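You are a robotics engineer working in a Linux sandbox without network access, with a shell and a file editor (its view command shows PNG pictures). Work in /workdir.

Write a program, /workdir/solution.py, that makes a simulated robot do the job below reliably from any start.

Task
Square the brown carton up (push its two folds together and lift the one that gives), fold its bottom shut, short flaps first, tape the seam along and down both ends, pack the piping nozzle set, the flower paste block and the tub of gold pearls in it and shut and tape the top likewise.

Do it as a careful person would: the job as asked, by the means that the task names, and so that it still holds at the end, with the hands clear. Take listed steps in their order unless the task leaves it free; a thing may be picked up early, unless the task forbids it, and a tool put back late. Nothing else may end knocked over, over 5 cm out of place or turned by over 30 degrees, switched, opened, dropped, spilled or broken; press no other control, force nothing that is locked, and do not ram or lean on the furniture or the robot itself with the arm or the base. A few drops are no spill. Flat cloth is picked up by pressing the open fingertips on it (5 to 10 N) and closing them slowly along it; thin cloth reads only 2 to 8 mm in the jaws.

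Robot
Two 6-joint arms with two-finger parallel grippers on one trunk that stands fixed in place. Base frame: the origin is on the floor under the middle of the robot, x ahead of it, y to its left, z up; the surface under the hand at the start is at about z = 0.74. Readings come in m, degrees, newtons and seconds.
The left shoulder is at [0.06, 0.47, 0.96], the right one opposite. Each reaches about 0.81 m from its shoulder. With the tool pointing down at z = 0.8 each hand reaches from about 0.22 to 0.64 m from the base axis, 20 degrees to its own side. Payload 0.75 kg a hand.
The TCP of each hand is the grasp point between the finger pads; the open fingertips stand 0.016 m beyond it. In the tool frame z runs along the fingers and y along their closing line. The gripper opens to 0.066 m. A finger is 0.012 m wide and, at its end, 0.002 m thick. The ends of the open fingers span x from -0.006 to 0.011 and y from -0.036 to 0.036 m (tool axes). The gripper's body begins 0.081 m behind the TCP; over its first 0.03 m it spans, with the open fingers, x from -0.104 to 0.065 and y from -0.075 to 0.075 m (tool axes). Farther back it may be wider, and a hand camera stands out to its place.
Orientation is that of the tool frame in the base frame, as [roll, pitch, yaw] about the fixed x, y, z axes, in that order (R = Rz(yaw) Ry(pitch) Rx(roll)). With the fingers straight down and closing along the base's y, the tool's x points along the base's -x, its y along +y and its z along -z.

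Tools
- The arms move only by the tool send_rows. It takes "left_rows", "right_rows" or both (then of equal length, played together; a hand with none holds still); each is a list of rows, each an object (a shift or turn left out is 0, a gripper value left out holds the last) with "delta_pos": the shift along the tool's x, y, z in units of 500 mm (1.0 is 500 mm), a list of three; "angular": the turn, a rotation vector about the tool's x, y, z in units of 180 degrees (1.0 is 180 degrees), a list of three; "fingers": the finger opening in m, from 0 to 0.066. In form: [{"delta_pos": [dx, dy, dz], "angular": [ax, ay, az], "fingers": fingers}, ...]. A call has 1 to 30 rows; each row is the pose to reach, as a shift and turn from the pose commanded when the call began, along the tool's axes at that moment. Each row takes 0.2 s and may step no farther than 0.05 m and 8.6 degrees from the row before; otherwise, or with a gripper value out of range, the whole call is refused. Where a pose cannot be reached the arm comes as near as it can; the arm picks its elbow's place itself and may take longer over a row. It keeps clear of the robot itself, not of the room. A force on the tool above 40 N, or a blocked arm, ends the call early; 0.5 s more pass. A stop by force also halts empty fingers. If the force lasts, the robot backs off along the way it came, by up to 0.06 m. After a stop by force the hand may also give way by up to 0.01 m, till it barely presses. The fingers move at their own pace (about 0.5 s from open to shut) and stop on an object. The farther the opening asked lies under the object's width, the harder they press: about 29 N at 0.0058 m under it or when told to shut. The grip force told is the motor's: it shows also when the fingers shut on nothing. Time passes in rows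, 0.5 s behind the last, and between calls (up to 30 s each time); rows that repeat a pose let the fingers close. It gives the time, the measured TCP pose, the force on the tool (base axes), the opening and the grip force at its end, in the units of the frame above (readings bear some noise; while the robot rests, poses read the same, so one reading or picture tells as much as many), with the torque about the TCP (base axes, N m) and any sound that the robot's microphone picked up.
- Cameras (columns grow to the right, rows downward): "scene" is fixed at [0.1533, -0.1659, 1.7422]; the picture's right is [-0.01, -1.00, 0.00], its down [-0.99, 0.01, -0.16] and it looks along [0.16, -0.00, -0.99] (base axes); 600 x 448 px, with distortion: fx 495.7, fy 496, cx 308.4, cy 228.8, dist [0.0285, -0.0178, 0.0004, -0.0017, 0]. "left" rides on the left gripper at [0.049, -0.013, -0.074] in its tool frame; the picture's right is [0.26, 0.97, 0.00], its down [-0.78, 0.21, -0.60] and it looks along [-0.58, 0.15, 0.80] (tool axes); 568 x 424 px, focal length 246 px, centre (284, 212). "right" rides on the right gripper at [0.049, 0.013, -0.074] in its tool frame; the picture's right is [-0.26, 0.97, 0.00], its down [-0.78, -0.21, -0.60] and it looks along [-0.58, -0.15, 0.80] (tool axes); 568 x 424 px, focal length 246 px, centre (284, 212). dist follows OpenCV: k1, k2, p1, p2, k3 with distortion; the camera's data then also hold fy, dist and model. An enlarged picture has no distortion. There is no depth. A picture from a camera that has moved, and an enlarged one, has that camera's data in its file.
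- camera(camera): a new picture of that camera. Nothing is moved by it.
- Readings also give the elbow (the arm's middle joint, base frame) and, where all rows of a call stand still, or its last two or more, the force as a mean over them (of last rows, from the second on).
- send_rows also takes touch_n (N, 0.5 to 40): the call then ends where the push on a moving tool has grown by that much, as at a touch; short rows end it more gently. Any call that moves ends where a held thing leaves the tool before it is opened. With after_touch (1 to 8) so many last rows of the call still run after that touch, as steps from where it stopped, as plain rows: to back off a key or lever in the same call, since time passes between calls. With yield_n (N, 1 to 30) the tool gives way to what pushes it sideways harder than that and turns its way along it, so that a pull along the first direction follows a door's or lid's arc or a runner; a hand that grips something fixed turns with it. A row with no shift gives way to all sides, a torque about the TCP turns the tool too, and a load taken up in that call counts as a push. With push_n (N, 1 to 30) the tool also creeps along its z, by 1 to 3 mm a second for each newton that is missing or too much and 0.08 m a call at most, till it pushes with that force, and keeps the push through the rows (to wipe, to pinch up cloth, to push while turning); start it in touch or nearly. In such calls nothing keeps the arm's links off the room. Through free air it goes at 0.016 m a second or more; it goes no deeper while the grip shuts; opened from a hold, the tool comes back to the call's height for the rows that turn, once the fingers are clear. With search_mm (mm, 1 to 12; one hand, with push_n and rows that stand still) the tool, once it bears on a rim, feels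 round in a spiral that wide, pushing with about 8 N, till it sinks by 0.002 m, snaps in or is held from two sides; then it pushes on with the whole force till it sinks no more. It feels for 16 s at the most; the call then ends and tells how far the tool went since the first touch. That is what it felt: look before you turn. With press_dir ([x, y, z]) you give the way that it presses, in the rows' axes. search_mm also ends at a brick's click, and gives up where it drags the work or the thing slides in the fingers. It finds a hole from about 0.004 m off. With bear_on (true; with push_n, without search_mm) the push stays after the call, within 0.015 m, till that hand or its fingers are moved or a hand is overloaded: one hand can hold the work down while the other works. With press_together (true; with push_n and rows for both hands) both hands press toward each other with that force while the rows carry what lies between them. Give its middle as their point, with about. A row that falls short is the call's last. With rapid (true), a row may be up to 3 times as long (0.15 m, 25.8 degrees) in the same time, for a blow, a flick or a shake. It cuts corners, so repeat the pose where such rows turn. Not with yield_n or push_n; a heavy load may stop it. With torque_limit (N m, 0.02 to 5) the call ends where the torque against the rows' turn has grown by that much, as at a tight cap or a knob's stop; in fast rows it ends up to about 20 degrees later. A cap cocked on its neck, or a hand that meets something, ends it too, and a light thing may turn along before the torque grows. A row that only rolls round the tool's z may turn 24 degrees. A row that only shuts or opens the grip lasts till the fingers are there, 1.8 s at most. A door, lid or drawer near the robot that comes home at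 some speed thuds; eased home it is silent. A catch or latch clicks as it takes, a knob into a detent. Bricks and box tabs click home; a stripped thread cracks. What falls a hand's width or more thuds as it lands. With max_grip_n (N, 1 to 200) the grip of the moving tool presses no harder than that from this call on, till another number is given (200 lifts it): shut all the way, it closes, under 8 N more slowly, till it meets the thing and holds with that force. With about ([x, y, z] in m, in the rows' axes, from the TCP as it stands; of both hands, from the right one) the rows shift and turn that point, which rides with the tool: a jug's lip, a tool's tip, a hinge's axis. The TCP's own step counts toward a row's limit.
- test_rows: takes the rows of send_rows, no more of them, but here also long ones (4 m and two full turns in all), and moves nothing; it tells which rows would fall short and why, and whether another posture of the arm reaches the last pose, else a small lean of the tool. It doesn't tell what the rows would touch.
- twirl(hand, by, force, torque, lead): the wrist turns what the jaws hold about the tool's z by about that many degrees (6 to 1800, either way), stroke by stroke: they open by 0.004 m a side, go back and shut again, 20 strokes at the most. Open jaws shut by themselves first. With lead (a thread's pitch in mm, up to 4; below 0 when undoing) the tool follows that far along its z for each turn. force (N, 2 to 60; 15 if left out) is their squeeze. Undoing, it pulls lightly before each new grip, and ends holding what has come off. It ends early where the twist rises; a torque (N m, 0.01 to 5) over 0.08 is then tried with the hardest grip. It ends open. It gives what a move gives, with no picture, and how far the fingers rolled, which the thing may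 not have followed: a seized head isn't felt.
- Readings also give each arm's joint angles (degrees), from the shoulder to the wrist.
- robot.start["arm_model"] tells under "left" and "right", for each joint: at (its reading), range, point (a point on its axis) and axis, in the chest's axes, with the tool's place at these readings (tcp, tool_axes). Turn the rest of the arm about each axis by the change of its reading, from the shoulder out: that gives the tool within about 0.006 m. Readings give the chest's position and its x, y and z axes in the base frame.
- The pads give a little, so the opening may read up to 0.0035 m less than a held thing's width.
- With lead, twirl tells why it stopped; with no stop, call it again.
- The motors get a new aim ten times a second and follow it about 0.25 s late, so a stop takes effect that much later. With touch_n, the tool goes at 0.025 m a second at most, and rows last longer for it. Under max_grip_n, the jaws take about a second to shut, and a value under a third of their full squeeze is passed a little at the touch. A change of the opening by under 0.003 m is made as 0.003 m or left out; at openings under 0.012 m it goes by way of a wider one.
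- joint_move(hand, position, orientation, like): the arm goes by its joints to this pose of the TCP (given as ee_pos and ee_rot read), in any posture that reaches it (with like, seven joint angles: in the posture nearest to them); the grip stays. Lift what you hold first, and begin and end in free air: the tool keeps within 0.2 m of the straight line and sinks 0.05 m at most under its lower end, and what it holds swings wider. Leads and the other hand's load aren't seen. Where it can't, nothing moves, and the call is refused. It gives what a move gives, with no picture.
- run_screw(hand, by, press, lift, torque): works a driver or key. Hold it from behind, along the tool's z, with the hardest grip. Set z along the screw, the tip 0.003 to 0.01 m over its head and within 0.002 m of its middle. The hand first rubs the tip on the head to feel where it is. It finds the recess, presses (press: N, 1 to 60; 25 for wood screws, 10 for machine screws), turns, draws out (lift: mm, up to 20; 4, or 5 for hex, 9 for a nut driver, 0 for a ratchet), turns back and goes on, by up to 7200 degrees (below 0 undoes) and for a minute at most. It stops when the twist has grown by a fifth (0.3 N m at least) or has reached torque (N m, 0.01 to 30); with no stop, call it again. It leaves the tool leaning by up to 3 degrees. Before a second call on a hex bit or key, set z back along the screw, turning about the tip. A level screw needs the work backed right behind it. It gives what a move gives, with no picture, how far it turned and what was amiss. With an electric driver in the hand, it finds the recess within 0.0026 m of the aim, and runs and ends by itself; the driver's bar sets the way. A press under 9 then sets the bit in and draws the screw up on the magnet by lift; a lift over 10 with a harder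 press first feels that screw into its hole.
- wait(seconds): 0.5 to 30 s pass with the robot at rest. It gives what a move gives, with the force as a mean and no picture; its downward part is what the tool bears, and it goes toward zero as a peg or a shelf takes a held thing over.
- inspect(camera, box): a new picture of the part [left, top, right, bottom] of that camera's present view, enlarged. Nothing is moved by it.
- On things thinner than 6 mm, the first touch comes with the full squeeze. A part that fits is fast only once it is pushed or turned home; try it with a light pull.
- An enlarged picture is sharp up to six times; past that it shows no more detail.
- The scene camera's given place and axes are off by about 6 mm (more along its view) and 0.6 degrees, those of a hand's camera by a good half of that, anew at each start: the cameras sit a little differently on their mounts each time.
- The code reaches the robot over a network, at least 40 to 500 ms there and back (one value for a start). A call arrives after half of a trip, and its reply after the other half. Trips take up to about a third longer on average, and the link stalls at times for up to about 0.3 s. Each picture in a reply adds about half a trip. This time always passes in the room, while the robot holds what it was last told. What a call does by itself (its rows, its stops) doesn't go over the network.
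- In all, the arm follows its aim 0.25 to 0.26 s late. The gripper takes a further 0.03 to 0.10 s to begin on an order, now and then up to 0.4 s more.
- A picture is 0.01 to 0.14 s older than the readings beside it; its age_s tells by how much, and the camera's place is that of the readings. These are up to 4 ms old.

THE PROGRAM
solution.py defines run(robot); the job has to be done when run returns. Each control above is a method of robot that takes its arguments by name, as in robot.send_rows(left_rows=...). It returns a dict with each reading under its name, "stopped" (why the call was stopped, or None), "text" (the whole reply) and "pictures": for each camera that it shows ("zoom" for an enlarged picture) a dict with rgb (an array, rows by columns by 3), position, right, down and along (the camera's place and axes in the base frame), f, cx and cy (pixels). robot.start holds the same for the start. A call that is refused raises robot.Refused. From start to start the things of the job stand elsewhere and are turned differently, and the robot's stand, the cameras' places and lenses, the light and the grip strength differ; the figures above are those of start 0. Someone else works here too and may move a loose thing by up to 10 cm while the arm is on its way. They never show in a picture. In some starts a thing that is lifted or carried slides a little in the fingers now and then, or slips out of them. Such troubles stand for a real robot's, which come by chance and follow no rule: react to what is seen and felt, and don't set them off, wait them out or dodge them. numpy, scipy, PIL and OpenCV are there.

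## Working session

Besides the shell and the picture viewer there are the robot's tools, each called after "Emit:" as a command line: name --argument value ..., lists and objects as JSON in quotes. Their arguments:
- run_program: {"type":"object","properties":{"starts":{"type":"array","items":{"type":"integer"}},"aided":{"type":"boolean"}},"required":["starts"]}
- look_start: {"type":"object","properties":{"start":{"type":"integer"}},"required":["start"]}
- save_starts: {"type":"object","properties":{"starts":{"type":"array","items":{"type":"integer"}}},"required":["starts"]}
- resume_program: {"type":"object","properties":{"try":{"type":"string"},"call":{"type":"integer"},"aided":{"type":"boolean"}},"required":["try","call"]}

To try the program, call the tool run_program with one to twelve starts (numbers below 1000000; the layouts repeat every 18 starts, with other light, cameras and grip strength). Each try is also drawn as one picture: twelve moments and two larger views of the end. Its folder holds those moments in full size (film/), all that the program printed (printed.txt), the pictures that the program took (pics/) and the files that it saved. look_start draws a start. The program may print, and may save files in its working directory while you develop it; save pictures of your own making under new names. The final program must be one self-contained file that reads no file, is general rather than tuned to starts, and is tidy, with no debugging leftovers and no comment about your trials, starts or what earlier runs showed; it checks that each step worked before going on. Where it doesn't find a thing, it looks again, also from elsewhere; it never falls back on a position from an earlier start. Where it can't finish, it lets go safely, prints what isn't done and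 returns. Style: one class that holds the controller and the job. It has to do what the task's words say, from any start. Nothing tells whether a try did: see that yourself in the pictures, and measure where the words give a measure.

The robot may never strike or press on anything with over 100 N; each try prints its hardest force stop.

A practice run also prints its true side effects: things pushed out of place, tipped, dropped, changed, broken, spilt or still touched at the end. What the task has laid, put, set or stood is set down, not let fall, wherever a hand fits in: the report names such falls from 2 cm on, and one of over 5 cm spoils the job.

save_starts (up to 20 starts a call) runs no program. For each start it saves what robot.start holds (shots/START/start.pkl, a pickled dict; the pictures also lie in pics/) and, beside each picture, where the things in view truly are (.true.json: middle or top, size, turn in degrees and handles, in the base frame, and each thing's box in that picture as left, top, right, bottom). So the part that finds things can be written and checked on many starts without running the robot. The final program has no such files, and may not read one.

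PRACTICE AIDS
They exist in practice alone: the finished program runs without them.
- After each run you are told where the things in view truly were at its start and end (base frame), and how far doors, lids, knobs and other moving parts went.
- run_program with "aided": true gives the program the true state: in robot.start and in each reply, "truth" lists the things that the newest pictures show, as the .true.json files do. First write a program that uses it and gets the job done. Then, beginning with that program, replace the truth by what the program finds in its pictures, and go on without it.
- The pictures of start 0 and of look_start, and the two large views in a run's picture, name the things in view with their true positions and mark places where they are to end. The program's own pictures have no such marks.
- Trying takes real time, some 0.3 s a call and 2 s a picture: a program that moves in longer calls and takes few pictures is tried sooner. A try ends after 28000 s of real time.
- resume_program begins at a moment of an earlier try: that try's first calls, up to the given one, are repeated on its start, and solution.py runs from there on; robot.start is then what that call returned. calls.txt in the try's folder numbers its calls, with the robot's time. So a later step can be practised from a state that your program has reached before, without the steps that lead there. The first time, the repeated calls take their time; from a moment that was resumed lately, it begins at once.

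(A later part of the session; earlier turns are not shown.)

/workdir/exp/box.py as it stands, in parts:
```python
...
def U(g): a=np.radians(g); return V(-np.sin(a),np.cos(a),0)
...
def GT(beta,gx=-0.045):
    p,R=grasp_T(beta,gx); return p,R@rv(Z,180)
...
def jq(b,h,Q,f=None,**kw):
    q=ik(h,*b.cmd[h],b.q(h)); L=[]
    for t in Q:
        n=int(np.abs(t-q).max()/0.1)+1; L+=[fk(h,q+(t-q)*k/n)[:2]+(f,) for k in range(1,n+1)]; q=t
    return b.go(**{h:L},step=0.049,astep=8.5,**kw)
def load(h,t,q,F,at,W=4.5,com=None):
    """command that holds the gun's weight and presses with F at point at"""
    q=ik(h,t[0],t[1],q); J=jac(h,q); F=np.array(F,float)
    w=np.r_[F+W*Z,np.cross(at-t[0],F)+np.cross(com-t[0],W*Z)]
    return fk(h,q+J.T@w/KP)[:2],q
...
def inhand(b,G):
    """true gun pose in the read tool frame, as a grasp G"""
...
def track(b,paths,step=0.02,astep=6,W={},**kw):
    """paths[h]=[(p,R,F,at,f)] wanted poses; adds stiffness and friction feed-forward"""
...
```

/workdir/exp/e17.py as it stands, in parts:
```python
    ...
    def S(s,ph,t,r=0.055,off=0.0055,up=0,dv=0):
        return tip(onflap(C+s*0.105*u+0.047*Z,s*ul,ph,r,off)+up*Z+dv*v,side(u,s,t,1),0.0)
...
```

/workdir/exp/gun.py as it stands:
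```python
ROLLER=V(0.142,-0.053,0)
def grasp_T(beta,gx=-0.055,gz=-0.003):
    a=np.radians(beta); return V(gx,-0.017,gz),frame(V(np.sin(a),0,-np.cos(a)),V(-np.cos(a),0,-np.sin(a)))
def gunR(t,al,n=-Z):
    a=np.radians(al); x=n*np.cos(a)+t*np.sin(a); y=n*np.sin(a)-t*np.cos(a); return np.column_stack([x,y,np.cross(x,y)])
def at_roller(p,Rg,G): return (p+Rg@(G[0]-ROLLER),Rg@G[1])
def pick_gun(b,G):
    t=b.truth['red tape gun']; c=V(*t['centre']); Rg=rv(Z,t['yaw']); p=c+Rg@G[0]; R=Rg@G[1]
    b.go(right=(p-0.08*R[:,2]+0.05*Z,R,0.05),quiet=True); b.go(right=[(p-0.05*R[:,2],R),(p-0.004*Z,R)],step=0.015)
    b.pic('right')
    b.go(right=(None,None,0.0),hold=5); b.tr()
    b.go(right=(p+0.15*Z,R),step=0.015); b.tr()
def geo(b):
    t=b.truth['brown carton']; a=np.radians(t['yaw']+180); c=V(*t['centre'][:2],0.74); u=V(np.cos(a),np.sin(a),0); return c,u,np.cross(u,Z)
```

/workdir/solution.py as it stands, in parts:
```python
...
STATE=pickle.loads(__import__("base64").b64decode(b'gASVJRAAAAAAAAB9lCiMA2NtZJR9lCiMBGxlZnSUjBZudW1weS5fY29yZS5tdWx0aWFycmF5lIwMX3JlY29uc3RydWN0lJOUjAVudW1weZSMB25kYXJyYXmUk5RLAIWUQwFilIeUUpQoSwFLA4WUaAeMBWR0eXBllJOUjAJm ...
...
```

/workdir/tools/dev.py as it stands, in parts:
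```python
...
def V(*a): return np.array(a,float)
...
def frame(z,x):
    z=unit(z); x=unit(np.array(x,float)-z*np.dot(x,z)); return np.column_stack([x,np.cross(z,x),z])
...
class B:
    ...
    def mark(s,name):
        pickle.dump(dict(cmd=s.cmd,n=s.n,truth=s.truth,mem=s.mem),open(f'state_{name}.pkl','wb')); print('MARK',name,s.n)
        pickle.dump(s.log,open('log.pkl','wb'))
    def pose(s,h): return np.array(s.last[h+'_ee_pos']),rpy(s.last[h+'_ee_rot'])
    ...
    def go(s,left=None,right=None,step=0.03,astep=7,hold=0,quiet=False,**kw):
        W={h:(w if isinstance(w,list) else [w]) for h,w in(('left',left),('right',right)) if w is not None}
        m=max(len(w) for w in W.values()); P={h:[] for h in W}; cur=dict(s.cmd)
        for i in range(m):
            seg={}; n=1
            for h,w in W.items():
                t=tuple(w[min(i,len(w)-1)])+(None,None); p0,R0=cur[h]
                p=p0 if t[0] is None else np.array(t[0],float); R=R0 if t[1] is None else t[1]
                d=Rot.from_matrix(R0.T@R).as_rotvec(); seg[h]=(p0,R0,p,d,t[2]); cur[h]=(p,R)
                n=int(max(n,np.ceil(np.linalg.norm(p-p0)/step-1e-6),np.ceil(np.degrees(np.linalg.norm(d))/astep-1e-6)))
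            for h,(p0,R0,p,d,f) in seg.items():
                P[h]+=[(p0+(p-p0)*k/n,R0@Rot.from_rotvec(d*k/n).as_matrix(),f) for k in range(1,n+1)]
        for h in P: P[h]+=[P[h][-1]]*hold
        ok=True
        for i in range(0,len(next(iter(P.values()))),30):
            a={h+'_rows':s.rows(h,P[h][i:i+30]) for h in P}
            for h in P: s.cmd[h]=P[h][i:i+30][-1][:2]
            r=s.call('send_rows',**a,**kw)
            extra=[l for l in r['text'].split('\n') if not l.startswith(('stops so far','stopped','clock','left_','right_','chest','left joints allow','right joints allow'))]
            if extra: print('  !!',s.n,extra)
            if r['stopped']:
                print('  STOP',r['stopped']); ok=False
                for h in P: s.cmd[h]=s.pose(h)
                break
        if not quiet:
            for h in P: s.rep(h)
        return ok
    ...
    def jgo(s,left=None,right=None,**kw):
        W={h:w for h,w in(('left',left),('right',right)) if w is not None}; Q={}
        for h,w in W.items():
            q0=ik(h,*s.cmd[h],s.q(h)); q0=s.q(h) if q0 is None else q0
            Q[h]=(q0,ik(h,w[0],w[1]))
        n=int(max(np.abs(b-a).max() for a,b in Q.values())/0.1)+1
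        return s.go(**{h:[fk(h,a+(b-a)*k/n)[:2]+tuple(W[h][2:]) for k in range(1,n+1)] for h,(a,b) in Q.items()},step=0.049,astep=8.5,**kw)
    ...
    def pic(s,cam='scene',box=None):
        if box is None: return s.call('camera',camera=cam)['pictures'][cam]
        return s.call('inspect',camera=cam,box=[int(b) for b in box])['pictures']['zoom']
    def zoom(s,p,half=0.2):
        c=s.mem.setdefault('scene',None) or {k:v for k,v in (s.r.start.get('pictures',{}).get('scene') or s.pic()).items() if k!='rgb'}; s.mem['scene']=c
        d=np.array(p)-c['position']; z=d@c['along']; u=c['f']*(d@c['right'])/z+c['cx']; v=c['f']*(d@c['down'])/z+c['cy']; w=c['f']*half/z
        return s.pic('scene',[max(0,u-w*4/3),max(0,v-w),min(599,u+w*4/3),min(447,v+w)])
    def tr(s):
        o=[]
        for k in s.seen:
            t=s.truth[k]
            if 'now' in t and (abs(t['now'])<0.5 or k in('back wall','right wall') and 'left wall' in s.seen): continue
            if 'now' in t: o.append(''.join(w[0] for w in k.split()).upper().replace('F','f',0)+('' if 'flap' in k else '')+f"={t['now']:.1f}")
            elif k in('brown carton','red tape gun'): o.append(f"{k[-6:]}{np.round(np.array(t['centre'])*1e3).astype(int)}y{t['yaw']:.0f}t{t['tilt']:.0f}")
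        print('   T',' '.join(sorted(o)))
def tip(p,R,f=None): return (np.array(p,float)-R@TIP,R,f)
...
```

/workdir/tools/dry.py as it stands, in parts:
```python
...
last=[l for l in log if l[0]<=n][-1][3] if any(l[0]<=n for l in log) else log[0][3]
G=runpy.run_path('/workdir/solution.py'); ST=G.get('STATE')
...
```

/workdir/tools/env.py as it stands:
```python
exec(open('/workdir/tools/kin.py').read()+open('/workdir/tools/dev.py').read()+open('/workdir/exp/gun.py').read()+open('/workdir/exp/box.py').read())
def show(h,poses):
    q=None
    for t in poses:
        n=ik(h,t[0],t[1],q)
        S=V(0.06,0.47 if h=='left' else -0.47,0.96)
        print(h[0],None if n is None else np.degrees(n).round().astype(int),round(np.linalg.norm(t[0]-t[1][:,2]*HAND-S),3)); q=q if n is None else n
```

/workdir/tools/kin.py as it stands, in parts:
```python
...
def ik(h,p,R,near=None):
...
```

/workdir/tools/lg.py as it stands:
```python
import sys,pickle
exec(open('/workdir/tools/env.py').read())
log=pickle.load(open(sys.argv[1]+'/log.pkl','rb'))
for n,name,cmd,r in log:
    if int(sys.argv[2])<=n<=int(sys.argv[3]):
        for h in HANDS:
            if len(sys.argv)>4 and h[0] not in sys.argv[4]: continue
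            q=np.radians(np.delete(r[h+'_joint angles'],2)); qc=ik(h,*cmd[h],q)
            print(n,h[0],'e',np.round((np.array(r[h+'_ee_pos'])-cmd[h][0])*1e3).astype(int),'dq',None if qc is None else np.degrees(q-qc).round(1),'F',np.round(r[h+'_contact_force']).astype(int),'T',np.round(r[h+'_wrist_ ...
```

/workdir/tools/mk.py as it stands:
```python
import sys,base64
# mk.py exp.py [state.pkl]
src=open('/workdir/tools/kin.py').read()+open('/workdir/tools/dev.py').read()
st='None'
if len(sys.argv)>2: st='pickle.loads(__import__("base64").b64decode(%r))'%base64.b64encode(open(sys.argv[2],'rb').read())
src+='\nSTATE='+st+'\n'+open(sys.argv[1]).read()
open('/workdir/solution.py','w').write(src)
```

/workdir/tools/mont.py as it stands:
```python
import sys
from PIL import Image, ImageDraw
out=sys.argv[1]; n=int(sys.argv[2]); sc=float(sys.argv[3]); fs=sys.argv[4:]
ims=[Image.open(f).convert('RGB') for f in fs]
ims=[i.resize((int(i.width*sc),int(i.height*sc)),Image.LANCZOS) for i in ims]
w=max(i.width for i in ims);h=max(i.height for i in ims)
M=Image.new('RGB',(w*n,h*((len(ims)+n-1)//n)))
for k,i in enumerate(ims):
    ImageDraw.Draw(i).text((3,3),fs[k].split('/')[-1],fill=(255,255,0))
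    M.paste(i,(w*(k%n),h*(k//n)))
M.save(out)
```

```bash
cd /workdir && ls runs | tail -3 && ls runs/034_start15/pics && python3 tools/lg.py runs/034_start15 155 167 r
```

```text
032_start15
033_start15
034_start15
197_left.json
197_left.png
198_scene.json
198_scene.png
203_scene.json
203_scene.png
205_scene.json
205_scene.png
207_scene.json
207_scene.png
214_scene.json
214_scene.png
217_left.json
217_left.png
218_scene.json
218_scene.png
155 r e [  2  -2 -13] dq [-0.3  0.5  1.2 -0.1 -0.1 -0.1] F [-13  -3  -8] T [-0.1 -0.  -0.1] o 21.6
157 r e [ 61 -38 -27] dq [ -6.7  19.9 -31.2  -3.   20.5   9.9] F [-13  -3  -6] T [ 0.1 -0.1 -0.1] o 21.6
159 r e [ 73 -41 -64] dq [ -8.   23.1 -29.6  -1.9  20.    7.4] F [-9 -3 -6] T [ 0.1 -0.2 -0.1] o 21.6
160 r e [ 85 -48 -90] dq [ -9.2  24.3 -26.6  -1.4  17.    3. ] F [-9 -2 -5] T [ 0.  -0.2 -0.1] o 21.6
161 r e [ 17 -19 -13] dq [-2.3  1.6 -0.8 -1.   0.2 -1.9] F [14  2 -5] T [-0.3 -0.4  0. ] o 21.8
162 r e [ 18 -22 -17] dq [-2.5  1.6 -0.2 -1.3 -0.  -3.6] F [ 8 -2 -8] T [-0.2 -0.7 -0. ] o 22.3
163 r e [ 22 -22 -18] dq [-2.7  1.6  0.1 -1.  -0.7 -4.4] F [ 8  0 -9] T [-0.2 -0.9 -0.1] o 22.9
164 r e [ 16 -16 -17] dq [-1.9  1.4  0.2 -1.  -0.4 -2. ] F [ 5 -1 -8] T [-0.1 -0.6 -0.2] o 22.7
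166 r e [ 12  -9 -11] dq [-1.1  1.4 -0.6 -1.1  0.  -0.7] F [12  4 -2] T [-0.1 -0.1  0.1] o 21.6
167 r e [ 22 -17  -9] dq [-2.5  1.4 -0.8 -1.8  0.1 -3.6] F [13  3 -2] T [-0.4 -0.6  0.1] o 22.9
```

View /workdir/runs/034_start15/film.png

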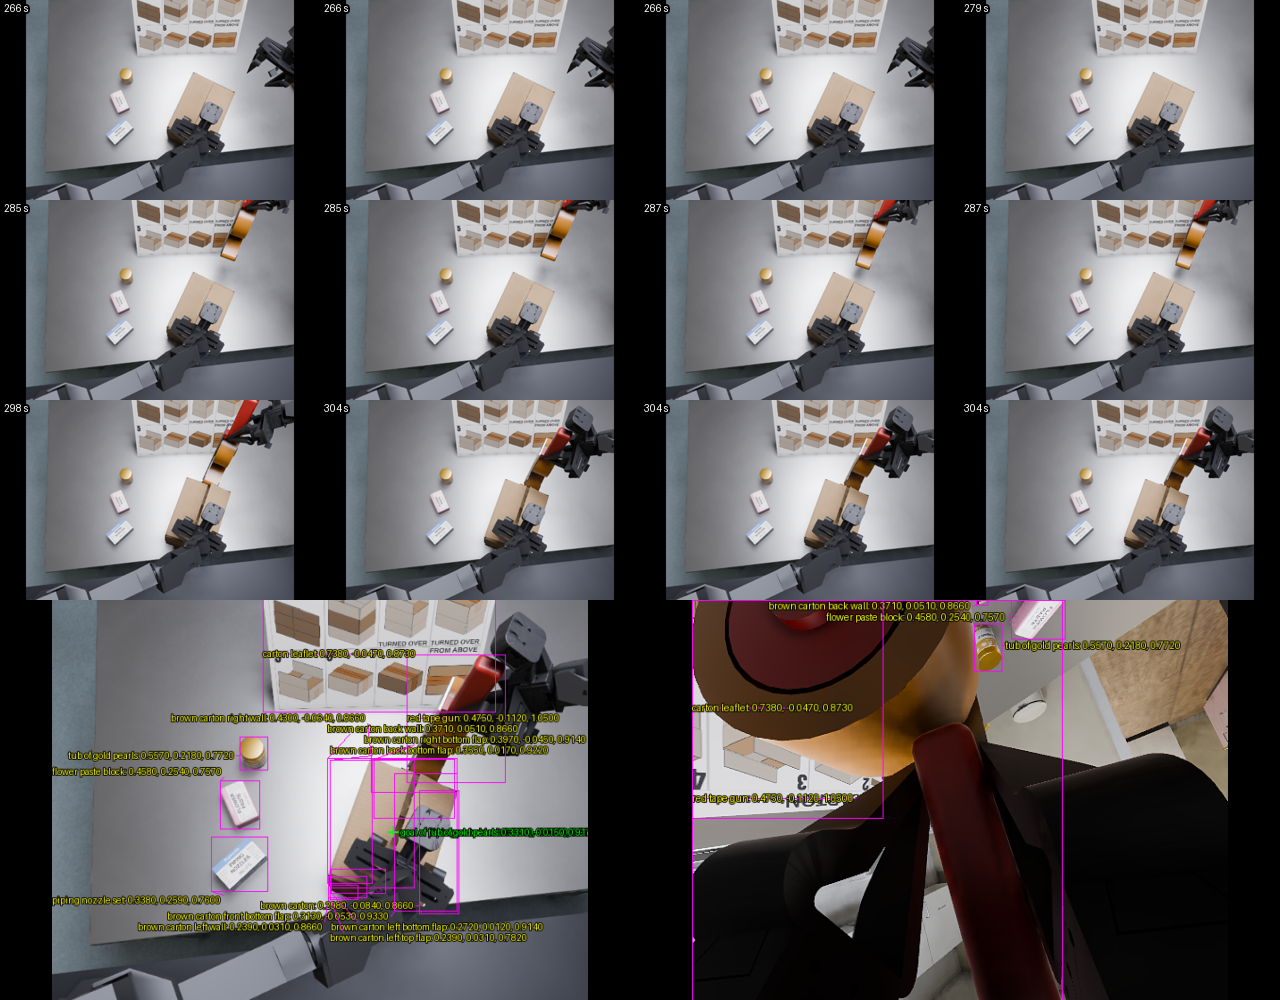

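```bash
cd /workdir
cat tools/st.py; sed -i 's/for h in P: s.cmd\[h\]=s.pose(h)/for h in HANDS: s.cmd[h]=s.pose(h)/; s/if extra: print/if any(extra): print/' tools/dev.py
cat exp/gun.py exp/box.py > exp/e28.py; cat >> exp/e28.py <<'E'
def run(robot):
    b=B(robot,STATE); C=V(0.356,-0.034,0.866); u=U(58); v=np.cross(u,Z); G=GT(35); M=np.array([u,v,Z])
    b.pic(); G=inhand(b,G); TH=35
    q=ik('right',*at_roller(C-0.17*u+0.03*Z,gunR(u,TH-5),G)); print(np.degrees(q))
    jq(b,'right',[q]); b.pic(); G=inhand(b,G); b.mem['G']=G; b.mark('a')
    b.mem['L']=b.pose('left')+(-14*Z,0*Z,None)
    def P(a,z,th,Fu=0,Fz=0):
        return at_roller(C+a*u+z*Z,gunR(u,th),G)+(Fu*u+Fz*Z,G[1].T@(ROLLER-G[0]),None)
    def mv(*L,step=0.006):
        track(b,{'right':[P(*l) for l in L],'left':[b.mem['L']]},step=step,W={'right':(5.5,G[1].T@(V(0.03,0,0)-G[0]))})
        p,R=b.pose('right'); Rg=R@G[1].T; print(b.n,L[-1],'roller',np.round(M@(p+Rg@(ROLLER-G[0])-C)*1e3),'th %.0f'%np.degrees(np.arctan2(Rg[:,0]@u,-Rg[2,0])),'o%.1f'%(b.last['right_opening']*1e3),'L',np.round(M@(b.pose('left')[0]-C)*1e3))
    mv((-0.14,-0.005,TH),step=0.015); b.pic(); G=inhand(b,G); b.mem['G']=G
    mv((-0.12,-0.005,TH),(-0.117,-0.005,TH,5)); mv((-0.117,0.02,TH,5)); mv((-0.117,0.02,TH,7),(-0.117,0.05,TH,7)); b.pic(); b.tr(); inhand(b,G)
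    mv((-0.114,0.061,TH-3,5,-4),(-0.105,0.066,TH-8,2,-8),(-0.09,0.066,15,1,-9)); mv((-0.04,0.066,10,1,-9)); b.pic('left'); b.pic(); b.tr(); inhand(b,G); b.mark('b')
E
python3 tools/st.py runs/034_start15 153 && python3 tools/mk.py exp/e28.py /tmp/st.pkl && python3 tools/dry.py runs/034_start15 153 v
```

```text
import sys,pickle,glob
log=pickle.load(open(sys.argv[1]+'/log.pkl','rb')); n=int(sys.argv[2])
f=glob.glob(sys.argv[1]+'/state_*.pkl'); st=pickle.load(open(f[0],'rb'))
l=[l for l in log if l[0]<=n][-1]; st.update(n=n,cmd=l[2])
for e in log:
    if e[0]<=n:
        for t in e[3].get('truth',[]) or []: st['truth'][t['name'].replace('brown carton ','')]=t
pickle.dump(st,open('/tmp/st.pkl','wb'))
   gun unseen
[ 12.5415  35.573   60.1591  59.7786  65.2961 -46.9709]
155 R p[ 607 -188 1040] e[0 0 0] a[ 0. -0.  0.] F[ 2 -1 -7] o21.6 q[ 13  36  60  60  65 -47]
   gun unseen
MARK a 156
157 (-0.14, -0.005, 35) roller [-134.    8.    8.] th 37 o21.6 L [71.  6. 25.]
   gun unseen
159 (-0.117, -0.005, 35, 5) roller [-74.   9.  34.] th 41 o21.6 L [71.  6. 25.]
160 (-0.117, 0.02, 35, 5) roller [-77.   7.  59.] th 40 o21.6 L [71.  6. 25.]
161 (-0.117, 0.05, 35, 7) roller [-62.   6.  95.] th 41 o21.6 L [71.  6. 25.]
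   T BBF=89.7 BTF=1.5 FBF=90.3 FTF=1.6 LBF=90.0 LW=87.5 RBF=90.0 carton[313 -98 866]y-32t90 pe gun[ 376 -462 1066]y40t8
   gun unseen
163 (-0.09, 0.066, 15, 1, -9) roller [-97.  -8.  60.] th 11 o21.6 L [71.  6. 25.]
164 (-0.04, 0.066, 10, 1, -9) roller [-45.  -8.  62.] th 7 o21.6 L [71.  6. 25.]
   T BBF=89.7 BTF=1.5 FBF=90.3 FTF=1.6 LBF=90.0 LW=87.5 RBF=90.0 carton[313 -98 866]y-32t90 pe gun[ 376 -462 1066]y40t8
   gun unseen
MARK b 166
dry ok, calls to 166 sim s 20
```

Emit:
resume_program --try "runs/034_start15" --call 153 --aided true

```text
start 15: the program ran to its end; ended at 301 s after 13 calls; force stops 0; side effects: kit carton back bottom is still touched; kit carton front bottom is still touched; kit gun is still touched; picture: runs/035_start15/film.png
truly, at the start (base frame, m): brown carton middle [0.429, 0.009, 0.742], turned -82.0 degrees; piping nozzle set middle [0.338, 0.259, 0.76], turned -52.0 degrees; brown carton inside top [0.385, 0.002, 0.818], turned -82.0 degrees; flower paste block middle [0.457, 0.253, 0.757], turned 19.0 degrees; tub of gold pearls middle [0.557, 0.218, 0.772], turned -65.0 degrees; brown carton back bottom flap middle [0.363, -0.153, 0.751], turned to 0.0 degrees (shut 90.0, open 0.0); brown carton back wall middle [0.451, -0.14, 0.751], turned to 178.0 degrees (shut 90.0, open 0.0); brown carton front bottom flap middle [0.341, -0.004, 0.742], turned to 0.0 degrees (shut 90.0, open 0.0); brown carton left bottom flap middle [0.34, 0.026, 0.748], turned to 0.0 degrees (shut 90.0, open 0.0); brown carton left wall middle [0.424, 0.038, 0.748], turned to 2.0 degrees (shut 90.0, open 0.0); brown carton back top flap middle [0.539, -0.127, 0.751], turned to 0.0 degrees (shut 90.0, open 0.0); brown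 carton front top flap middle [0.517, 0.022, 0.742], turned to 0.0 degrees (shut 90.0, open 0.0); brown carton left top flap middle [0.508, 0.051, 0.748], turned to 0.0 degrees (shut 90.0, open 0.0); red tape gun middle [0.421, -0.368, 0.769], turned 25.0 degrees; carton leaflet middle [0.738, -0.047, 0.873], turned -94.0 degrees
truly, at the end (base frame, m): brown carton middle [0.315, -0.093, 0.867], turned -30.0 degrees; piping nozzle set middle [0.338, 0.259, 0.76], turned -52.0 degrees; brown carton inside top [0.354, -0.027, 0.911], turned -30.0 degrees; flower paste block middle [0.458, 0.254, 0.757], turned 19.0 degrees; tub of gold pearls middle [0.557, 0.218, 0.772], turned -65.0 degrees; brown carton left bottom flap middle [0.297, 0.005, 0.913], turned to 90.0 degrees (shut 90.0, open 0.0); brown carton front bottom flap middle [0.334, -0.06, 0.917], turned to 90.3 degrees (shut 90.0, open 0.0); red tape gun middle [0.487, -0.129, 1.04], turned -29.0 degrees; brown carton left wall middle [0.265, 0.026, 0.866], turned to 87.4 degrees (shut 90.0, open 0.0); brown carton back bottom flap middle [0.379, 0.003, 0.917], turned to 90.3 degrees (shut 90.0, open 0.0); brown carton right bottom flap middle [0.417, -0.062, 0.914], turned to 90.0 degrees (shut 90.0, open 0.0); brown carton back wall middle [0.398, 0.036, 0.867], turned to 92.6 degrees (shut 90.0, open 0.0); brown carton left top flap middle [0.265, 0.025, 0.781], turned to 0.0 degrees (shut 90.0, open 0.0); brown carton right wall middle [0.449, -0.082, 0.867], turned to 87.4 degrees (shut 90.0, open 0.0); carton leaflet middle [0.738, -0.047, 0.873], turned -94.0 degrees
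truly, parts that move: brown carton back bottom flap turns from 90 (shut) to 0 (open) degrees: 0 at the start, 0 to 90.3 on the way, 90.3 at the end; brown carton back wall turns from 90 (shut) to 0 (open) degrees: 178 at the start, 92.5 to 178 on the way, 92.6 at the end; brown carton front bottom flap turns from 90 (shut) to 0 (open) degrees: 0 at the start, 0 to 90.3 on the way, 90.3 at the end; brown carton left bottom flap turns from 90 (shut) to 0 (open) degrees: 0 at the start, 0 to 90 on the way, 90 at the end; brown carton left wall turns from 90 (shut) to 0 (open) degrees: 2 at the start, 2 to 87.5 on the way, 87.4 at the end; brown carton back top flap turns from 90 (shut) to 0 (open) degrees: 0 at the start, 0 to 0 on the way, 0 at the end; brown carton front top flap turns from 90 (shut) to 0 (open) degrees: 0 at the start, -0.9 to 2.1 on the way, -0.3 at the end; brown carton left top flap turns from 90 (shut) to 0 (open) degrees: 0 at the start, 0 to 0 on the way, 0 at the end
   inhand tcp [-40. -19.  -4.] dw [0.9 6.7 2.3] droller [-10.   5. -20.]
[ 12.9061  40.6701  49.4887  54.758   74.3216 -39.2406]
155 R p[ 605 -187 1024] e[  0  -3 -13] a[-0.7  1.4 -0.3] F[-12  -3  -5] o21.6 q[ 13  41  50  54  74 -39]
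   inhand tcp [-32. -16.  -4.] dw [-4.1  0.1 -3.3] droller [-6.  1. 15.]
MARK a 156
157 (-0.14, -0.005, 35) roller [-136.    4.   -6.] th 37 o21.6 L [ 64. -12.  70.]
   inhand tcp [-31. -15.  -3.] dw [1.2 0.4 0.4] droller [3. 2. 1.]
159 (-0.117, -0.005, 35, 5) roller [-113.    0.   -0.] th 37 o22.1 L [ 64. -11.  70.]
  !! 160 ['heard: rip']
160 (-0.117, 0.02, 35, 5) roller [-111.   -2.   21.] th 37 o22.1 L [ 64. -11.  70.]
  !! 161 ['heard: rip, rip']
161 (-0.117, 0.05, 35, 7) roller [-104.   -3.   54.] th 38 o22.9 L [ 65. -11.  70.]
   T BBF=90.3 FBF=90.3 FTF=-0.8 LBF=90.0 LW=87.4 RBF=90.0 carton[316 -93 866]y-30t90 pe gun[ 556 -161  996]y147t91
   inhand tcp [-32. -15.  -5.] dw [-1.2  1.1  6.3] droller [ 11.  -6. -16.]
163 (-0.09, 0.066, 15, 1, -9) roller [-108.  -14.   40.] th 12 o22.1 L [ 65. -11.  69.]
164 (-0.04, 0.066, 10, 1, -9) roller [-95. -18.  41.] th 3 o23.1 L [ 66. -12.  70.]
   T BBF=90.3 FBF=90.3 LBF=90.0 LW=87.4 RBF=90.0 carton[315 -93 867]y-30t90 pe gun[ 487 -129 1040]y-29t90
   inhand tcp [-38. -18.  -5.] dw [0.3 2.2 5.9] droller [ 20.  -7. -12.]
MARK b 166
```

```bash
cd /workdir && cat exp/gun.py exp/box.py > exp/e29.py; cat >> exp/e29.py <<'E'
def run(robot):
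    b=B(robot,STATE); C=V(0.357,-0.028,0.866); u=U(60); v=np.cross(u,Z); G=b.mem['G']; M=np.array([u,v,Z]); TH=35; b.mem.pop('trk')
    def P(a,z,th,Fu=0,Fz=0):
        return at_roller(C+a*u+z*Z,gunR(u,th),G)+(Fu*u+Fz*Z,G[1].T@(ROLLER-G[0]),None)
    def mv(*L,step=0.006,left=None):
        track(b,{'right':[P(*l) for l in L],'left':left or [b.mem['L']]},step=step,W={'right':(5.5,G[1].T@(V(0.03,0,0)-G[0]))})
        p,R=b.pose('right'); Rg=R@G[1].T; print(b.n,L[-1],'roller',np.round(M@(p+Rg@(ROLLER-G[0])-C)*1e3),'th %.0f'%np.degrees(np.arctan2(Rg[:,0]@u,-Rg[2,0])),'o%.1f'%(b.last['right_opening']*1e3),'L',np.round(M@(b.pose('left')[0]-C)*1e3))
    mv((-0.112,0.065,TH,5)); mv((-0.112,0.085,TH,1)); b.pic(); G=inhand(b,G)
    mv((-0.10,0.075,TH-8),(-0.098,0.066,TH-10,1,-8)); mv((-0.07,0.066,15,2,-9)); mv((-0.04,0.066,10,2,-9)); b.pic('left'); b.pic(); b.tr(); G=inhand(b,G); b.mem['G']=G; b.mark('b')
    # left hand to the back flap's side
    p,R=b.pose('left'); S=lambda du,up,f=None:tip(C+du*u+0.056*v+(0.0545+up)*Z,frame(-Z-v*np.tan(np.radians(38))-u*np.tan(np.radians(20)),u))[:2]
    mv((-0.04,0.066,10,0,-9),left=[(p+0.02*Z,R,0*Z,0*Z,None)],step=0.015); b.pic(); b.tr()
    mv((-0.04,0.066,10,0,-9),left=[S(0.06,0.03)+(0*Z,0*Z,0.0),S(0.05,0.0)+(-14*Z,0*Z,0.0)],step=0.015); b.mem['L']=S(0.05,0)+(-14*Z,0*Z,0.0)
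    b.pic('left'); b.pic(); b.tr(); b.mark('c')
    mv((0.02,0.066,-15,2,-9)); mv((0.095,0.066,-45,2,-8)); b.pic(); b.tr(); G=inhand(b,G); b.mem['G']=G; b.mark('d'); b.zoom(C+0.05*Z,0.15)
E
python3 tools/st.py runs/035_start15 162 && python3 - <<'E'
import pickle
s=pickle.load(open('/tmp/st.pkl','rb')); s['mem']=pickle.load(open('runs/035_start15/state_b.pkl','rb'))['mem']; pickle.dump(s,open('/tmp/st.pkl','wb'))
E
python3 tools/mk.py exp/e29.py /tmp/st.pkl && python3 tools/dry.py runs/035_start15 162
```

```text
dry ok, calls to 179 sim s 26
```

Emit:
resume_program --try "runs/035_start15" --call 162 --aided true

```text
start 15: the program ran to its end; ended at 322 s after 17 calls; force stops 0; side effects: kit carton back bottom is still touched; kit gun is still touched; picture: runs/036_start15/film.png
truly, at the start (base frame, m): brown carton middle [0.429, 0.009, 0.742], turned -82.0 degrees; piping nozzle set middle [0.338, 0.259, 0.76], turned -52.0 degrees; brown carton inside top [0.385, 0.002, 0.818], turned -82.0 degrees; flower paste block middle [0.457, 0.253, 0.757], turned 19.0 degrees; tub of gold pearls middle [0.557, 0.218, 0.772], turned -65.0 degrees; brown carton back bottom flap middle [0.363, -0.153, 0.751], turned to 0.0 degrees (shut 90.0, open 0.0); brown carton back wall middle [0.451, -0.14, 0.751], turned to 178.0 degrees (shut 90.0, open 0.0); brown carton front bottom flap middle [0.341, -0.004, 0.742], turned to 0.0 degrees (shut 90.0, open 0.0); brown carton left bottom flap middle [0.34, 0.026, 0.748], turned to 0.0 degrees (shut 90.0, open 0.0); brown carton left wall middle [0.424, 0.038, 0.748], turned to 2.0 degrees (shut 90.0, open 0.0); brown carton back top flap middle [0.539, -0.127, 0.751], turned to 0.0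 degrees (shut 90.0, open 0.0); brown carton front top flap middle [0.517, 0.022, 0.742], turned to 0.0 degrees (shut 90.0, open 0.0); brown carton left top flap middle [0.508, 0.051, 0.748], turned to 0.0 degrees (shut 90.0, open 0.0); red tape gun middle [0.421, -0.368, 0.769], turned 25.0 degrees; carton leaflet middle [0.738, -0.047, 0.873], turned -94.0 degrees
truly, at the end (base frame, m): brown carton middle [0.312, -0.101, 0.866], turned -30.0 degrees; piping nozzle set middle [0.338, 0.259, 0.76], turned -52.0 degrees; brown carton inside top [0.351, -0.035, 0.911], turned -30.0 degrees; flower paste block middle [0.458, 0.254, 0.757], turned 19.0 degrees; tub of gold pearls middle [0.557, 0.218, 0.772], turned -65.0 degrees; red tape gun middle [0.223, 0.046, 1.063], turned -32.0 degrees; brown carton left bottom flap middle [0.293, -0.003, 0.913], turned to 90.1 degrees (shut 90.0, open 0.0); brown carton back bottom flap middle [0.375, -0.005, 0.917], turned to 90.3 degrees (shut 90.0, open 0.0); brown carton back wall middle [0.394, 0.028, 0.866], turned to 92.4 degrees (shut 90.0, open 0.0); brown carton left wall middle [0.261, 0.017, 0.866], turned to 87.6 degrees (shut 90.0, open 0.0); brown carton front bottom flap middle [0.331, -0.068, 0.917], turned to 90.3 degrees (shut 90.0, open 0.0); brown carton right bottom flap middle [0.413, -0.07, 0.913], turned to 90.0 degrees (shut 90.0, open 0.0); brown carton left top flap middle [0.261, 0.017, 0.781], turned to 0.0 degrees (shut 90.0, open 0.0); brown carton back top flap middle [0.396, 0.031, 0.777], turned to -3.9 degrees (shut 90.0, open 0.0); brown carton right wall middle [0.446, -0.09, 0.866], turned to 87.6 degrees (shut 90.0, open 0.0); carton leaflet middle [0.738, -0.047, 0.873], turned -94.0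 degrees
truly, parts that move: brown carton back bottom flap turns from 90 (shut) to 0 (open) degrees: 0 at the start, 0 to 90.3 on the way, 90.3 at the end; brown carton back wall turns from 90 (shut) to 0 (open) degrees: 178 at the start, 92.2 to 178 on the way, 92.4 at the end; brown carton front bottom flap turns from 90 (shut) to 0 (open) degrees: 0 at the start, 0 to 90.3 on the way, 90.3 at the end; brown carton left bottom flap turns from 90 (shut) to 0 (open) degrees: 0 at the start, 0 to 90.1 on the way, 90.1 at the end; brown carton left wall turns from 90 (shut) to 0 (open) degrees: 2 at the start, 2 to 87.8 on the way, 87.6 at the end; brown carton back top flap turns from 90 (shut) to 0 (open) degrees: 0 at the start, -3.9 to 0 on the way, -3.9 at the end; brown carton front top flap turns from 90 (shut) to 0 (open) degrees: 0 at the start, 0 to 0 on the way, 0 at the end; brown carton left top flap turns from 90 (shut) to 0 (open) degrees: 0 at the start, 0 to 0 on the way, 0 at the end
  !! 163 ['heard: rip']
163 (-0.112, 0.065, 35, 5) roller [-80.   5.  78.] th 40 o21.6 L [ 63. -14.  70.]
164 (-0.112, 0.085, 35, 1) roller [-104.    3.   91.] th 37 o21.8 L [ 63. -14.  70.]
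   inhand tcp [-34. -16.  -6.] dw [-1.   0.4  0.9] droller [-1. -2. -6.]
166 (-0.098, 0.066, 25, 1, -8) roller [-103.   -3.   60.] th 25 o21.8 L [ 63. -14.  70.]
  !! 167 ['heard: rip']
167 (-0.07, 0.066, 15, 2, -9) roller [-67.  -5.  61.] th 15 o21.8 L [ 63. -14.  70.]
  !! 168 ['heard: rip']
168 (-0.04, 0.066, 10, 2, -9) roller [-35.  -4.  62.] th 10 o21.8 L [ 63. -14.  70.]
   T BBF=90.3 FBF=90.3 LBF=90.0 LW=87.7 RBF=90.0 carton[316 -93 866]y-30t90 pe gun[ 455  -85 1055]y149t90
   inhand tcp [-36. -20.  -5.] dw [ 1.4  1.1 -3.9] droller [-4.  8.  3.]
MARK b 170
  !! 171 ['heard: rip']
171 (-0.04, 0.066, 10, 0, -9) roller [-39.  -3.  64.] th 10 o22.1 L [ 63. -13.  91.]
   T BBF=90.3 FBF=90.3 LBF=90.0 LW=87.7 RBF=90.0 carton[316 -94 866]y-30t90 pe gun[ 457  -87 1060]y151t90
173 (-0.04, 0.066, 10, 0, -9) roller [-44.  -4.  64.] th 9 o22.1 L [62. 61. 73.]
   T BBF=90.3 BTF=-2.9 FBF=90.3 LBF=90.0 LW=87.7 RBF=90.0 carton[ 313 -100  866]y-30t90 pe gun[ 458  -88 1061]y152t90
MARK c 175
  !! 176 ['heard: rip, rip, rip']
176 (0.02, 0.066, -15, 2, -9) roller [25. -0. 65.] th -14 o21.6 L [62. 60. 72.]
  !! 177 ['heard: rip, rip, rip']
177 (0.095, 0.066, -45, 2, -8) roller [110.   2.  54.] th -43 o21.8 L [61. 60. 73.]
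   T BBF=90.3 BTF=-3.9 FBF=90.3 LBF=90.1 LW=87.6 RBF=90.0 carton[ 312 -101  866]y-30t90 pe gun[ 223   46 1063]y-32t91
   inhand tcp [-46. -29.  -6.] dw [ 2.6 -1.8  4.7] droller [ 19. -18.   8.]
MARK d 178
```

```bash
cd /workdir && ls runs/036_start15/pics/*.png; python3 tools/mont.py out/m.png 3 0.8 $(ls runs/036_start15/pics/*.png | tail -7 | grep -v xxx | sed -n '1p;3p;4p;5p;6p;7p')
```

```text
runs/036_start15/pics/215_scene.png
runs/036_start15/pics/218_scene.png
runs/036_start15/pics/222_left.png
runs/036_start15/pics/223_scene.png
runs/036_start15/pics/225_scene.png
runs/036_start15/pics/227_left.png
runs/036_start15/pics/228_scene.png
runs/036_start15/pics/231_scene.png
runs/036_start15/pics/232_zoom.png
```

View /workdir/out/m.png

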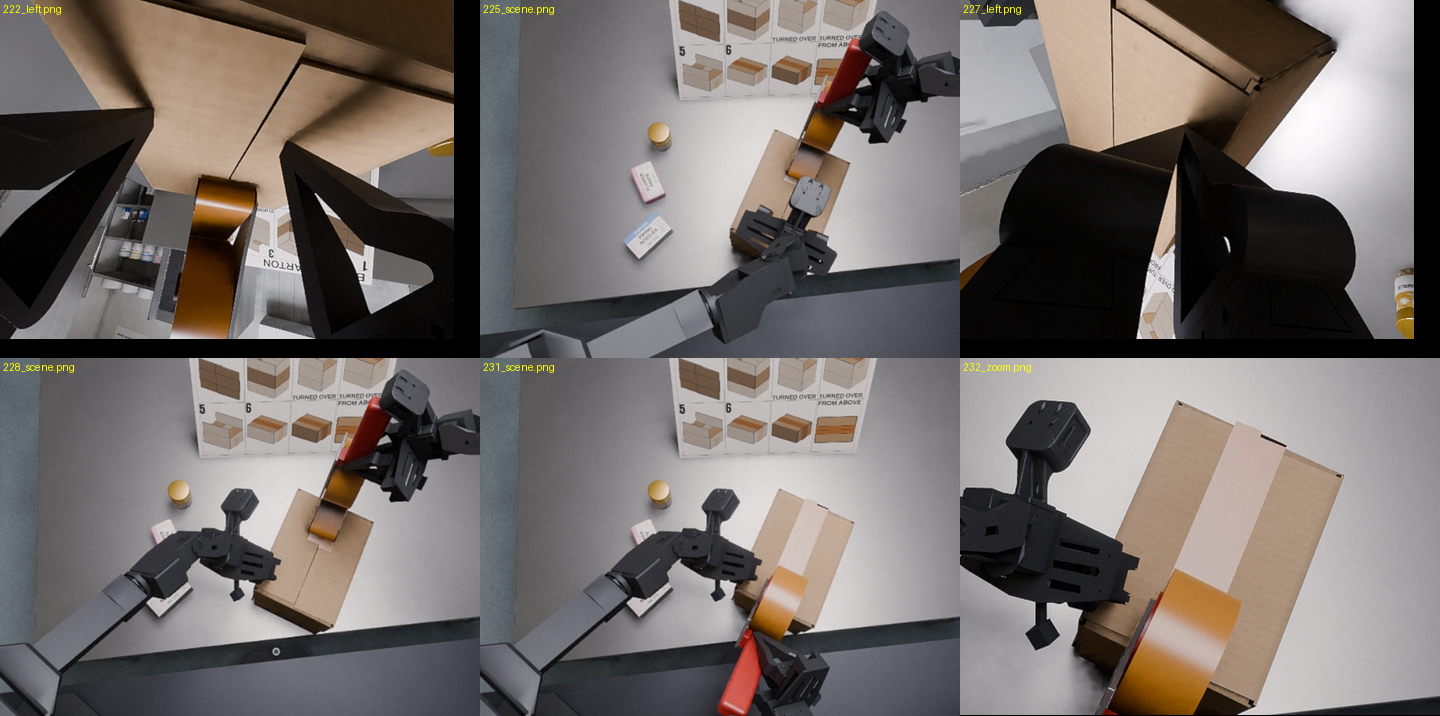

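```bash
cd /workdir
cat exp/gun.py exp/box.py > exp/e30.py; cat >> exp/e30.py <<'E'
def run(robot):
    b=B(robot,STATE); C=V(0.353,-0.036,0.866); u=U(60); v=np.cross(u,Z); G=b.mem['G']; M=np.array([u,v,Z]); b.mem['trk'].pop('right')
    def P(a,z,th,Fu=0,Fz=0):
        return at_roller(C+a*u+z*Z,gunR(u,th),G)+(Fu*u+Fz*Z,G[1].T@(ROLLER-G[0]),None)
    def mv(*L,step=0.006,left=None):
        track(b,{'right':[P(*l) for l in L],'left':left or [b.mem['L']]},step=step,W={'right':(5.5,G[1].T@(V(0.03,0,0)-G[0]))})
        p,R=b.pose('right'); Rg=R@G[1].T; print(b.n,L[-1],'roller',np.round(M@(p+Rg@(ROLLER-G[0])-C)*1e3),'th %.0f'%np.degrees(np.arctan2(Rg[:,0]@u,-Rg[2,0])),'o%.1f'%(b.last['right_opening']*1e3),'L',np.round(M@(b.pose('left')[0]-C)*1e3),'q',np.round(np.degrees(b.q('right'))))
    mv((0.10,0.066,-52,1,-7)); mv((0.112,0.066,-55,1,-5)); mv((0.122,0.06,-57,0,-2)); mv((0.12,0.05,-60,-2,0),(0.117,0.05,-60,-5.5,0)); b.pic(); inhand(b,G); b.mark('a')
    mv((0.117,0.025,-60,-5.5,0)); mv((0.117,0.0,-60,-5.5,0)); b.pic(); b.tr(); G=inhand(b,G); b.mem['G']=G; b.mark('b')
    for th in(-50,-42,-35,-28): mv((0.117,0.0,th,-5,0))
    b.pic(); inhand(b,G); b.mark('c')
    mv((0.15,0.0,-30,0,0)); mv((0.16,0.1,-30,0,0),step=0.012); mv((0.05,0.16,-20,0,0),(-0.05,0.16,0,0,0),step=0.02); b.pic(); b.tr()
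    p,R=b.pose('left'); b.go(left=(p+0.06*Z+0.03*v,R,0.066),quiet=True); 
    b.jgo(left=(C+0.17*u+0.08*v+0.06*Z,frame(-u*0.5-v*0.5-Z*0.7,u+v),0.066),quiet=True); b.pic('left'); b.zoom(C+0.05*Z,0.17); b.mark('d')
E
python3 tools/mk.py exp/e30.py runs/036_start15/state_d.pkl && python3 tools/dry.py runs/036_start15 178 v | cut -c1-150
```

```text
179 (0.1, 0.066, -52, 1, -7) roller [116.   2.  56.] th -49 o21.8 L [63. 81. 40.] q [ 99.  27.  73. -66.  70.  36.]
180 (0.112, 0.066, -55, 1, -5) roller [123.   4.  64.] th -53 o21.8 L [63. 81. 40.] q [101.  30.  69. -68.  73.  33.]
181 (0.122, 0.06, -57, 0, -2) roller [120.   5.  74.] th -59 o21.8 L [63. 81. 40.] q [102.  33.  67. -71.  75.  31.]
182 (0.117, 0.05, -60, -5.5, 0) roller [75.  0. 94.] th -66 o21.8 L [63. 81. 40.] q [100.  33.  69. -75.  78.  27.]
   gun unseen
MARK a 183
184 (0.117, 0.025, -60, -5.5, 0) roller [75.  1. 57.] th -67 o21.8 L [63. 81. 40.] q [100.  36.  71. -76.  77.  31.]
185 (0.117, 0.0, -60, -5.5, 0) roller [75.  1. 32.] th -67 o21.8 L [63. 81. 40.] q [100.  38.  73. -77.  76.  35.]
   T BBF=90.3 BTF=-3.9 FBF=90.3 FTF=-0.8 LBF=90.1 LW=87.6 RBF=90.0 carton[ 312 -101  866]y-30t90 pe gun[ 223   46 1063]y-32t91
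   gun unseen
MARK b 186
187 (0.117, 0.0, -50, -5, 0) roller [73. -0. 36.] th -56 o21.8 L [63. 81. 40.] q [ 97.  29.  78. -70.  69.  36.]
188 (0.117, 0.0, -42, -5, 0) roller [70.  1. 34.] th -48 o21.8 L [63. 81. 40.] q [ 94.  23.  82. -66.  63.  37.]
189 (0.117, 0.0, -35, -5, 0) roller [67.  1. 32.] th -42 o21.8 L [63. 81. 40.] q [ 90.  18.  85. -61.  58.  36.]
190 (0.117, 0.0, -28, -5, 0) roller [65.  2. 29.] th -35 o21.8 L [63. 81. 40.] q [ 86.  14.  88. -55.  52.  34.]
   gun unseen
MARK c 191
192 (0.15, 0.0, -30, 0, 0) roller [143.  11.  17.] th -32 o21.8 L [63. 81. 40.] q [ 93.  20.  81. -56.  56.  41.]
193 (0.16, 0.1, -30, 0, 0) roller [156.   6. 114.] th -31 o21.8 L [63. 81. 40.] q [ 95.  20.  61. -48.  69.  24.]
194 (-0.05, 0.16, 0, 0, 0) roller [-53.  10. 174.] th -1 o21.8 L [63. 81. 40.] q [ 43.  10.  58.  16.  63. -19.]
   T BBF=90.3 BTF=-3.9 FBF=90.3 FTF=-0.8 LBF=90.1 LW=87.6 RBF=90.0 carton[ 312 -101  866]y-30t90 pe gun[ 223   46 1063]y-32t91
MARK d 199
dry ok, calls to 199 sim s 27
```

```bash
cd /workdir && sed -i 's/mv((0.12,0.05,-60,-2,0),(0.117,0.05,-60,-5.5,0))/mv((0.122,0.042,-60,0,0),(0.117,0.042,-60,-5.5,0))/' exp/e30.py && python3 tools/mk.py exp/e30.py runs/036_start15/state_d.pkl && python3 tools/dry.py runs/036_start15 178
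```

```text
dry ok, calls to 199 sim s 27
```

Emit:
resume_program --try "runs/036_start15" --call 178 --aided true

```text
start 15: the program ran to its end; ended at 351 s after 21 calls; force stops 0; side effects: kit gun is still touched; picture: runs/037_start15/film.png
truly, at the start (base frame, m): brown carton middle [0.429, 0.009, 0.742], turned -82.0 degrees; piping nozzle set middle [0.338, 0.259, 0.76], turned -52.0 degrees; brown carton inside top [0.385, 0.002, 0.818], turned -82.0 degrees; flower paste block middle [0.457, 0.253, 0.757], turned 19.0 degrees; tub of gold pearls middle [0.557, 0.218, 0.772], turned -65.0 degrees; brown carton back bottom flap middle [0.363, -0.153, 0.751], turned to 0.0 degrees (shut 90.0, open 0.0); brown carton back wall middle [0.451, -0.14, 0.751], turned to 178.0 degrees (shut 90.0, open 0.0); brown carton front bottom flap middle [0.341, -0.004, 0.742], turned to 0.0 degrees (shut 90.0, open 0.0); brown carton left bottom flap middle [0.34, 0.026, 0.748], turned to 0.0 degrees (shut 90.0, open 0.0); brown carton left wall middle [0.424, 0.038, 0.748], turned to 2.0 degrees (shut 90.0, open 0.0); brown carton back top flap middle [0.539, -0.127, 0.751], turned to 0.0 degrees (shut 90.0, open 0.0); brown carton front top flap middle [0.517, 0.022, 0.742], turned to 0.0 degrees (shut 90.0, open 0.0); brown carton left top flap middle [0.508, 0.051, 0.748], turned to 0.0 degrees (shut 90.0, open 0.0); red tape gun middle [0.421, -0.368, 0.769], turned 25.0 degrees; carton leaflet middle [0.738, -0.047, 0.873], turned -94.0 degrees
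truly, at the end (base frame, m): brown carton middle [0.341, -0.099, 0.866], turned -23.0 degrees; piping nozzle set middle [0.338, 0.259, 0.76], turned -52.0 degrees; brown carton inside top [0.371, -0.028, 0.911], turned -23.0 degrees; flower paste block middle [0.458, 0.254, 0.757], turned 19.0 degrees; tub of gold pearls middle [0.557, 0.218, 0.772], turned -65.0 degrees; red tape gun middle [0.44, -0.088, 1.187], turned -158.0 degrees; brown carton left wall middle [0.276, 0.012, 0.866], turned to 87.6 degrees (shut 90.0, open 0.0); brown carton left bottom flap middle [0.31, -0.004, 0.913], turned to 90.0 degrees (shut 90.0, open 0.0); brown carton left top flap middle [0.276, 0.012, 0.781], turned to -0.1 degrees (shut 90.0, open 0.0); brown carton back bottom flap middle [0.392, 0.005, 0.917], turned to 90.3 degrees (shut 90.0, open 0.0); brown carton back wall middle [0.407, 0.04, 0.866], turned to 92.4 degrees (shut 90.0, open 0.0); brown carton front bottom flap middle [0.356, -0.064, 0.917], turned to 90.2 degrees (shut 90.0, open 0.0); brown carton back top flap middle [0.405, 0.037, 0.778], turned to 4.4 degrees (shut 90.0, open 0.0); brown carton right bottom flap middle [0.438, -0.055, 0.913], turned to 90.0 degrees (shut 90.0, open 0.0); brown carton right wall middle [0.473, -0.071, 0.866], turned to 87.6 degrees (shut 90.0, open 0.0)
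truly, parts that move: brown carton back bottom flap turns from 90 (shut) to 0 (open) degrees: 0 at the start, 0 to 90.3 on the way, 90.3 at the end; brown carton back wall turns from 90 (shut) to 0 (open) degrees: 178 at the start, 92.2 to 178 on the way, 92.4 at the end; brown carton front bottom flap turns from 90 (shut) to 0 (open) degrees: 0 at the start, 0 to 90.3 on the way, 90.2 at the end; brown carton left bottom flap turns from 90 (shut) to 0 (open) degrees: 0 at the start, 0 to 90.7 on the way, 90 at the end; brown carton left wall turns from 90 (shut) to 0 (open) degrees: 2 at the start, 2 to 87.8 on the way, 87.6 at the end; brown carton back top flap turns from 90 (shut) to 0 (open) degrees: 0 at the start, 0 to 4.4 on the way, 4.4 at the end; brown carton front top flap turns from 90 (shut) to 0 (open) degrees: 0 at the start, 0 to 0 on the way, 0 at the end; brown carton left top flap turns from 90 (shut) to 0 (open) degrees: 0 at the start, -0.1 to 0 on the way, -0.1 at the end
  !! 179 ['heard: rip']
179 (0.1, 0.066, -52, 1, -7) roller [104.   3.  63.] th -51 o21.6 L [62. 69. 72.] q [ 98.  27.  72. -66.  70.  33.]
180 (0.112, 0.066, -55, 1, -5) roller [123.   1.  53.] th -53 o21.6 L [62. 69. 72.] q [101.  31.  70. -68.  73.  35.]
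181 (0.122, 0.06, -57, 0, -2) roller [119.   2.  61.] th -58 o21.6 L [62. 69. 72.] q [102.  34.  67. -70.  76.  32.]
  !! 182 ['heard: rip']
182 (0.117, 0.042, -60, -5.5, 0) roller [106.   1.  65.] th -65 o21.8 L [58. 72. 73.] q [102.  35.  69. -74.  76.  30.]
   inhand tcp [-48. -28.  -5.] dw [-0.5 -0.1 -3. ] droller [ -4.   2. -11.]
MARK a 183
184 (0.117, 0.025, -60, -5.5, 0) roller [107.   4.  64.] th -67 o21.8 L [58. 72. 73.] q [103.  36.  70. -76.  76.  31.]
185 (0.117, 0.0, -60, -5.5, 0) roller [113.   7.  54.] th -70 o21.8 L [57. 72. 73.] q [104.  38.  72. -78.  75.  31.]
   T BBF=90.3 FBF=90.3 LBF=90.0 LW=87.6 RBF=90.0 carton[ 321 -101  866]y-29t90 pe gun[ 157   78 1016]y-29t87
   inhand tcp [-49. -26.  -5.] dw [-1.  -2.3  1. ] droller [-1. -7. -1.]
MARK b 186
187 (0.117, 0.0, -50, -5, 0) roller [112.   7.  48.] th -58 o22.1 L [57. 72. 73.] q [101.  28.  79. -74.  67.  37.]
188 (0.117, 0.0, -42, -5, 0) roller [108.   8.  50.] th -50 o21.8 L [57. 72. 73.] q [ 98.  22.  82. -69.  61.  38.]
  !! 189 ['heard: rip, snap']
189 (0.117, 0.0, -35, -5, 0) roller [95.  3. 26.] th -41 o22.3 L [57. 72. 73.] q [ 93.  18.  86. -64.  56.  41.]
190 (0.117, 0.0, -28, -5, 0) roller [98.  4. 25.] th -33 o22.3 L [57. 72. 73.] q [ 89.  13.  89. -58.  49.  41.]
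   inhand tcp [-40. -33.  -3.] dw [ 1.6 -5.2 -7.3] droller [-25.  -2.   2.]
MARK c 191
192 (0.15, 0.0, -30, 0, 0) roller [142.   6.   7.] th -32 o21.6 L [57. 72. 73.] q [ 93.  19.  84. -59.  54.  45.]
193 (0.16, 0.1, -30, 0, 0) roller [155.   4. 105.] th -31 o21.6 L [57. 72. 73.] q [ 94.  19.  64. -49.  66.  28.]
194 (-0.05, 0.16, 0, 0, 0) roller [-57.   5. 165.] th -0 o21.6 L [57. 72. 73.] q [ 42.   9.  61.  17.  60. -19.]
   T BBF=90.3 FBF=90.2 LBF=90.1 LW=87.6 RBF=90.0 carton[ 322 -102  866]y-29t90 pe gun[ 440  -88 1187]y-155t85
MARK d 199
```

```bash
cd /workdir && python3 tools/mont.py out/m.png 2 1.0 $(ls runs/037_start15/pics/*.png | tail -2)
```

```text
(no output)
```

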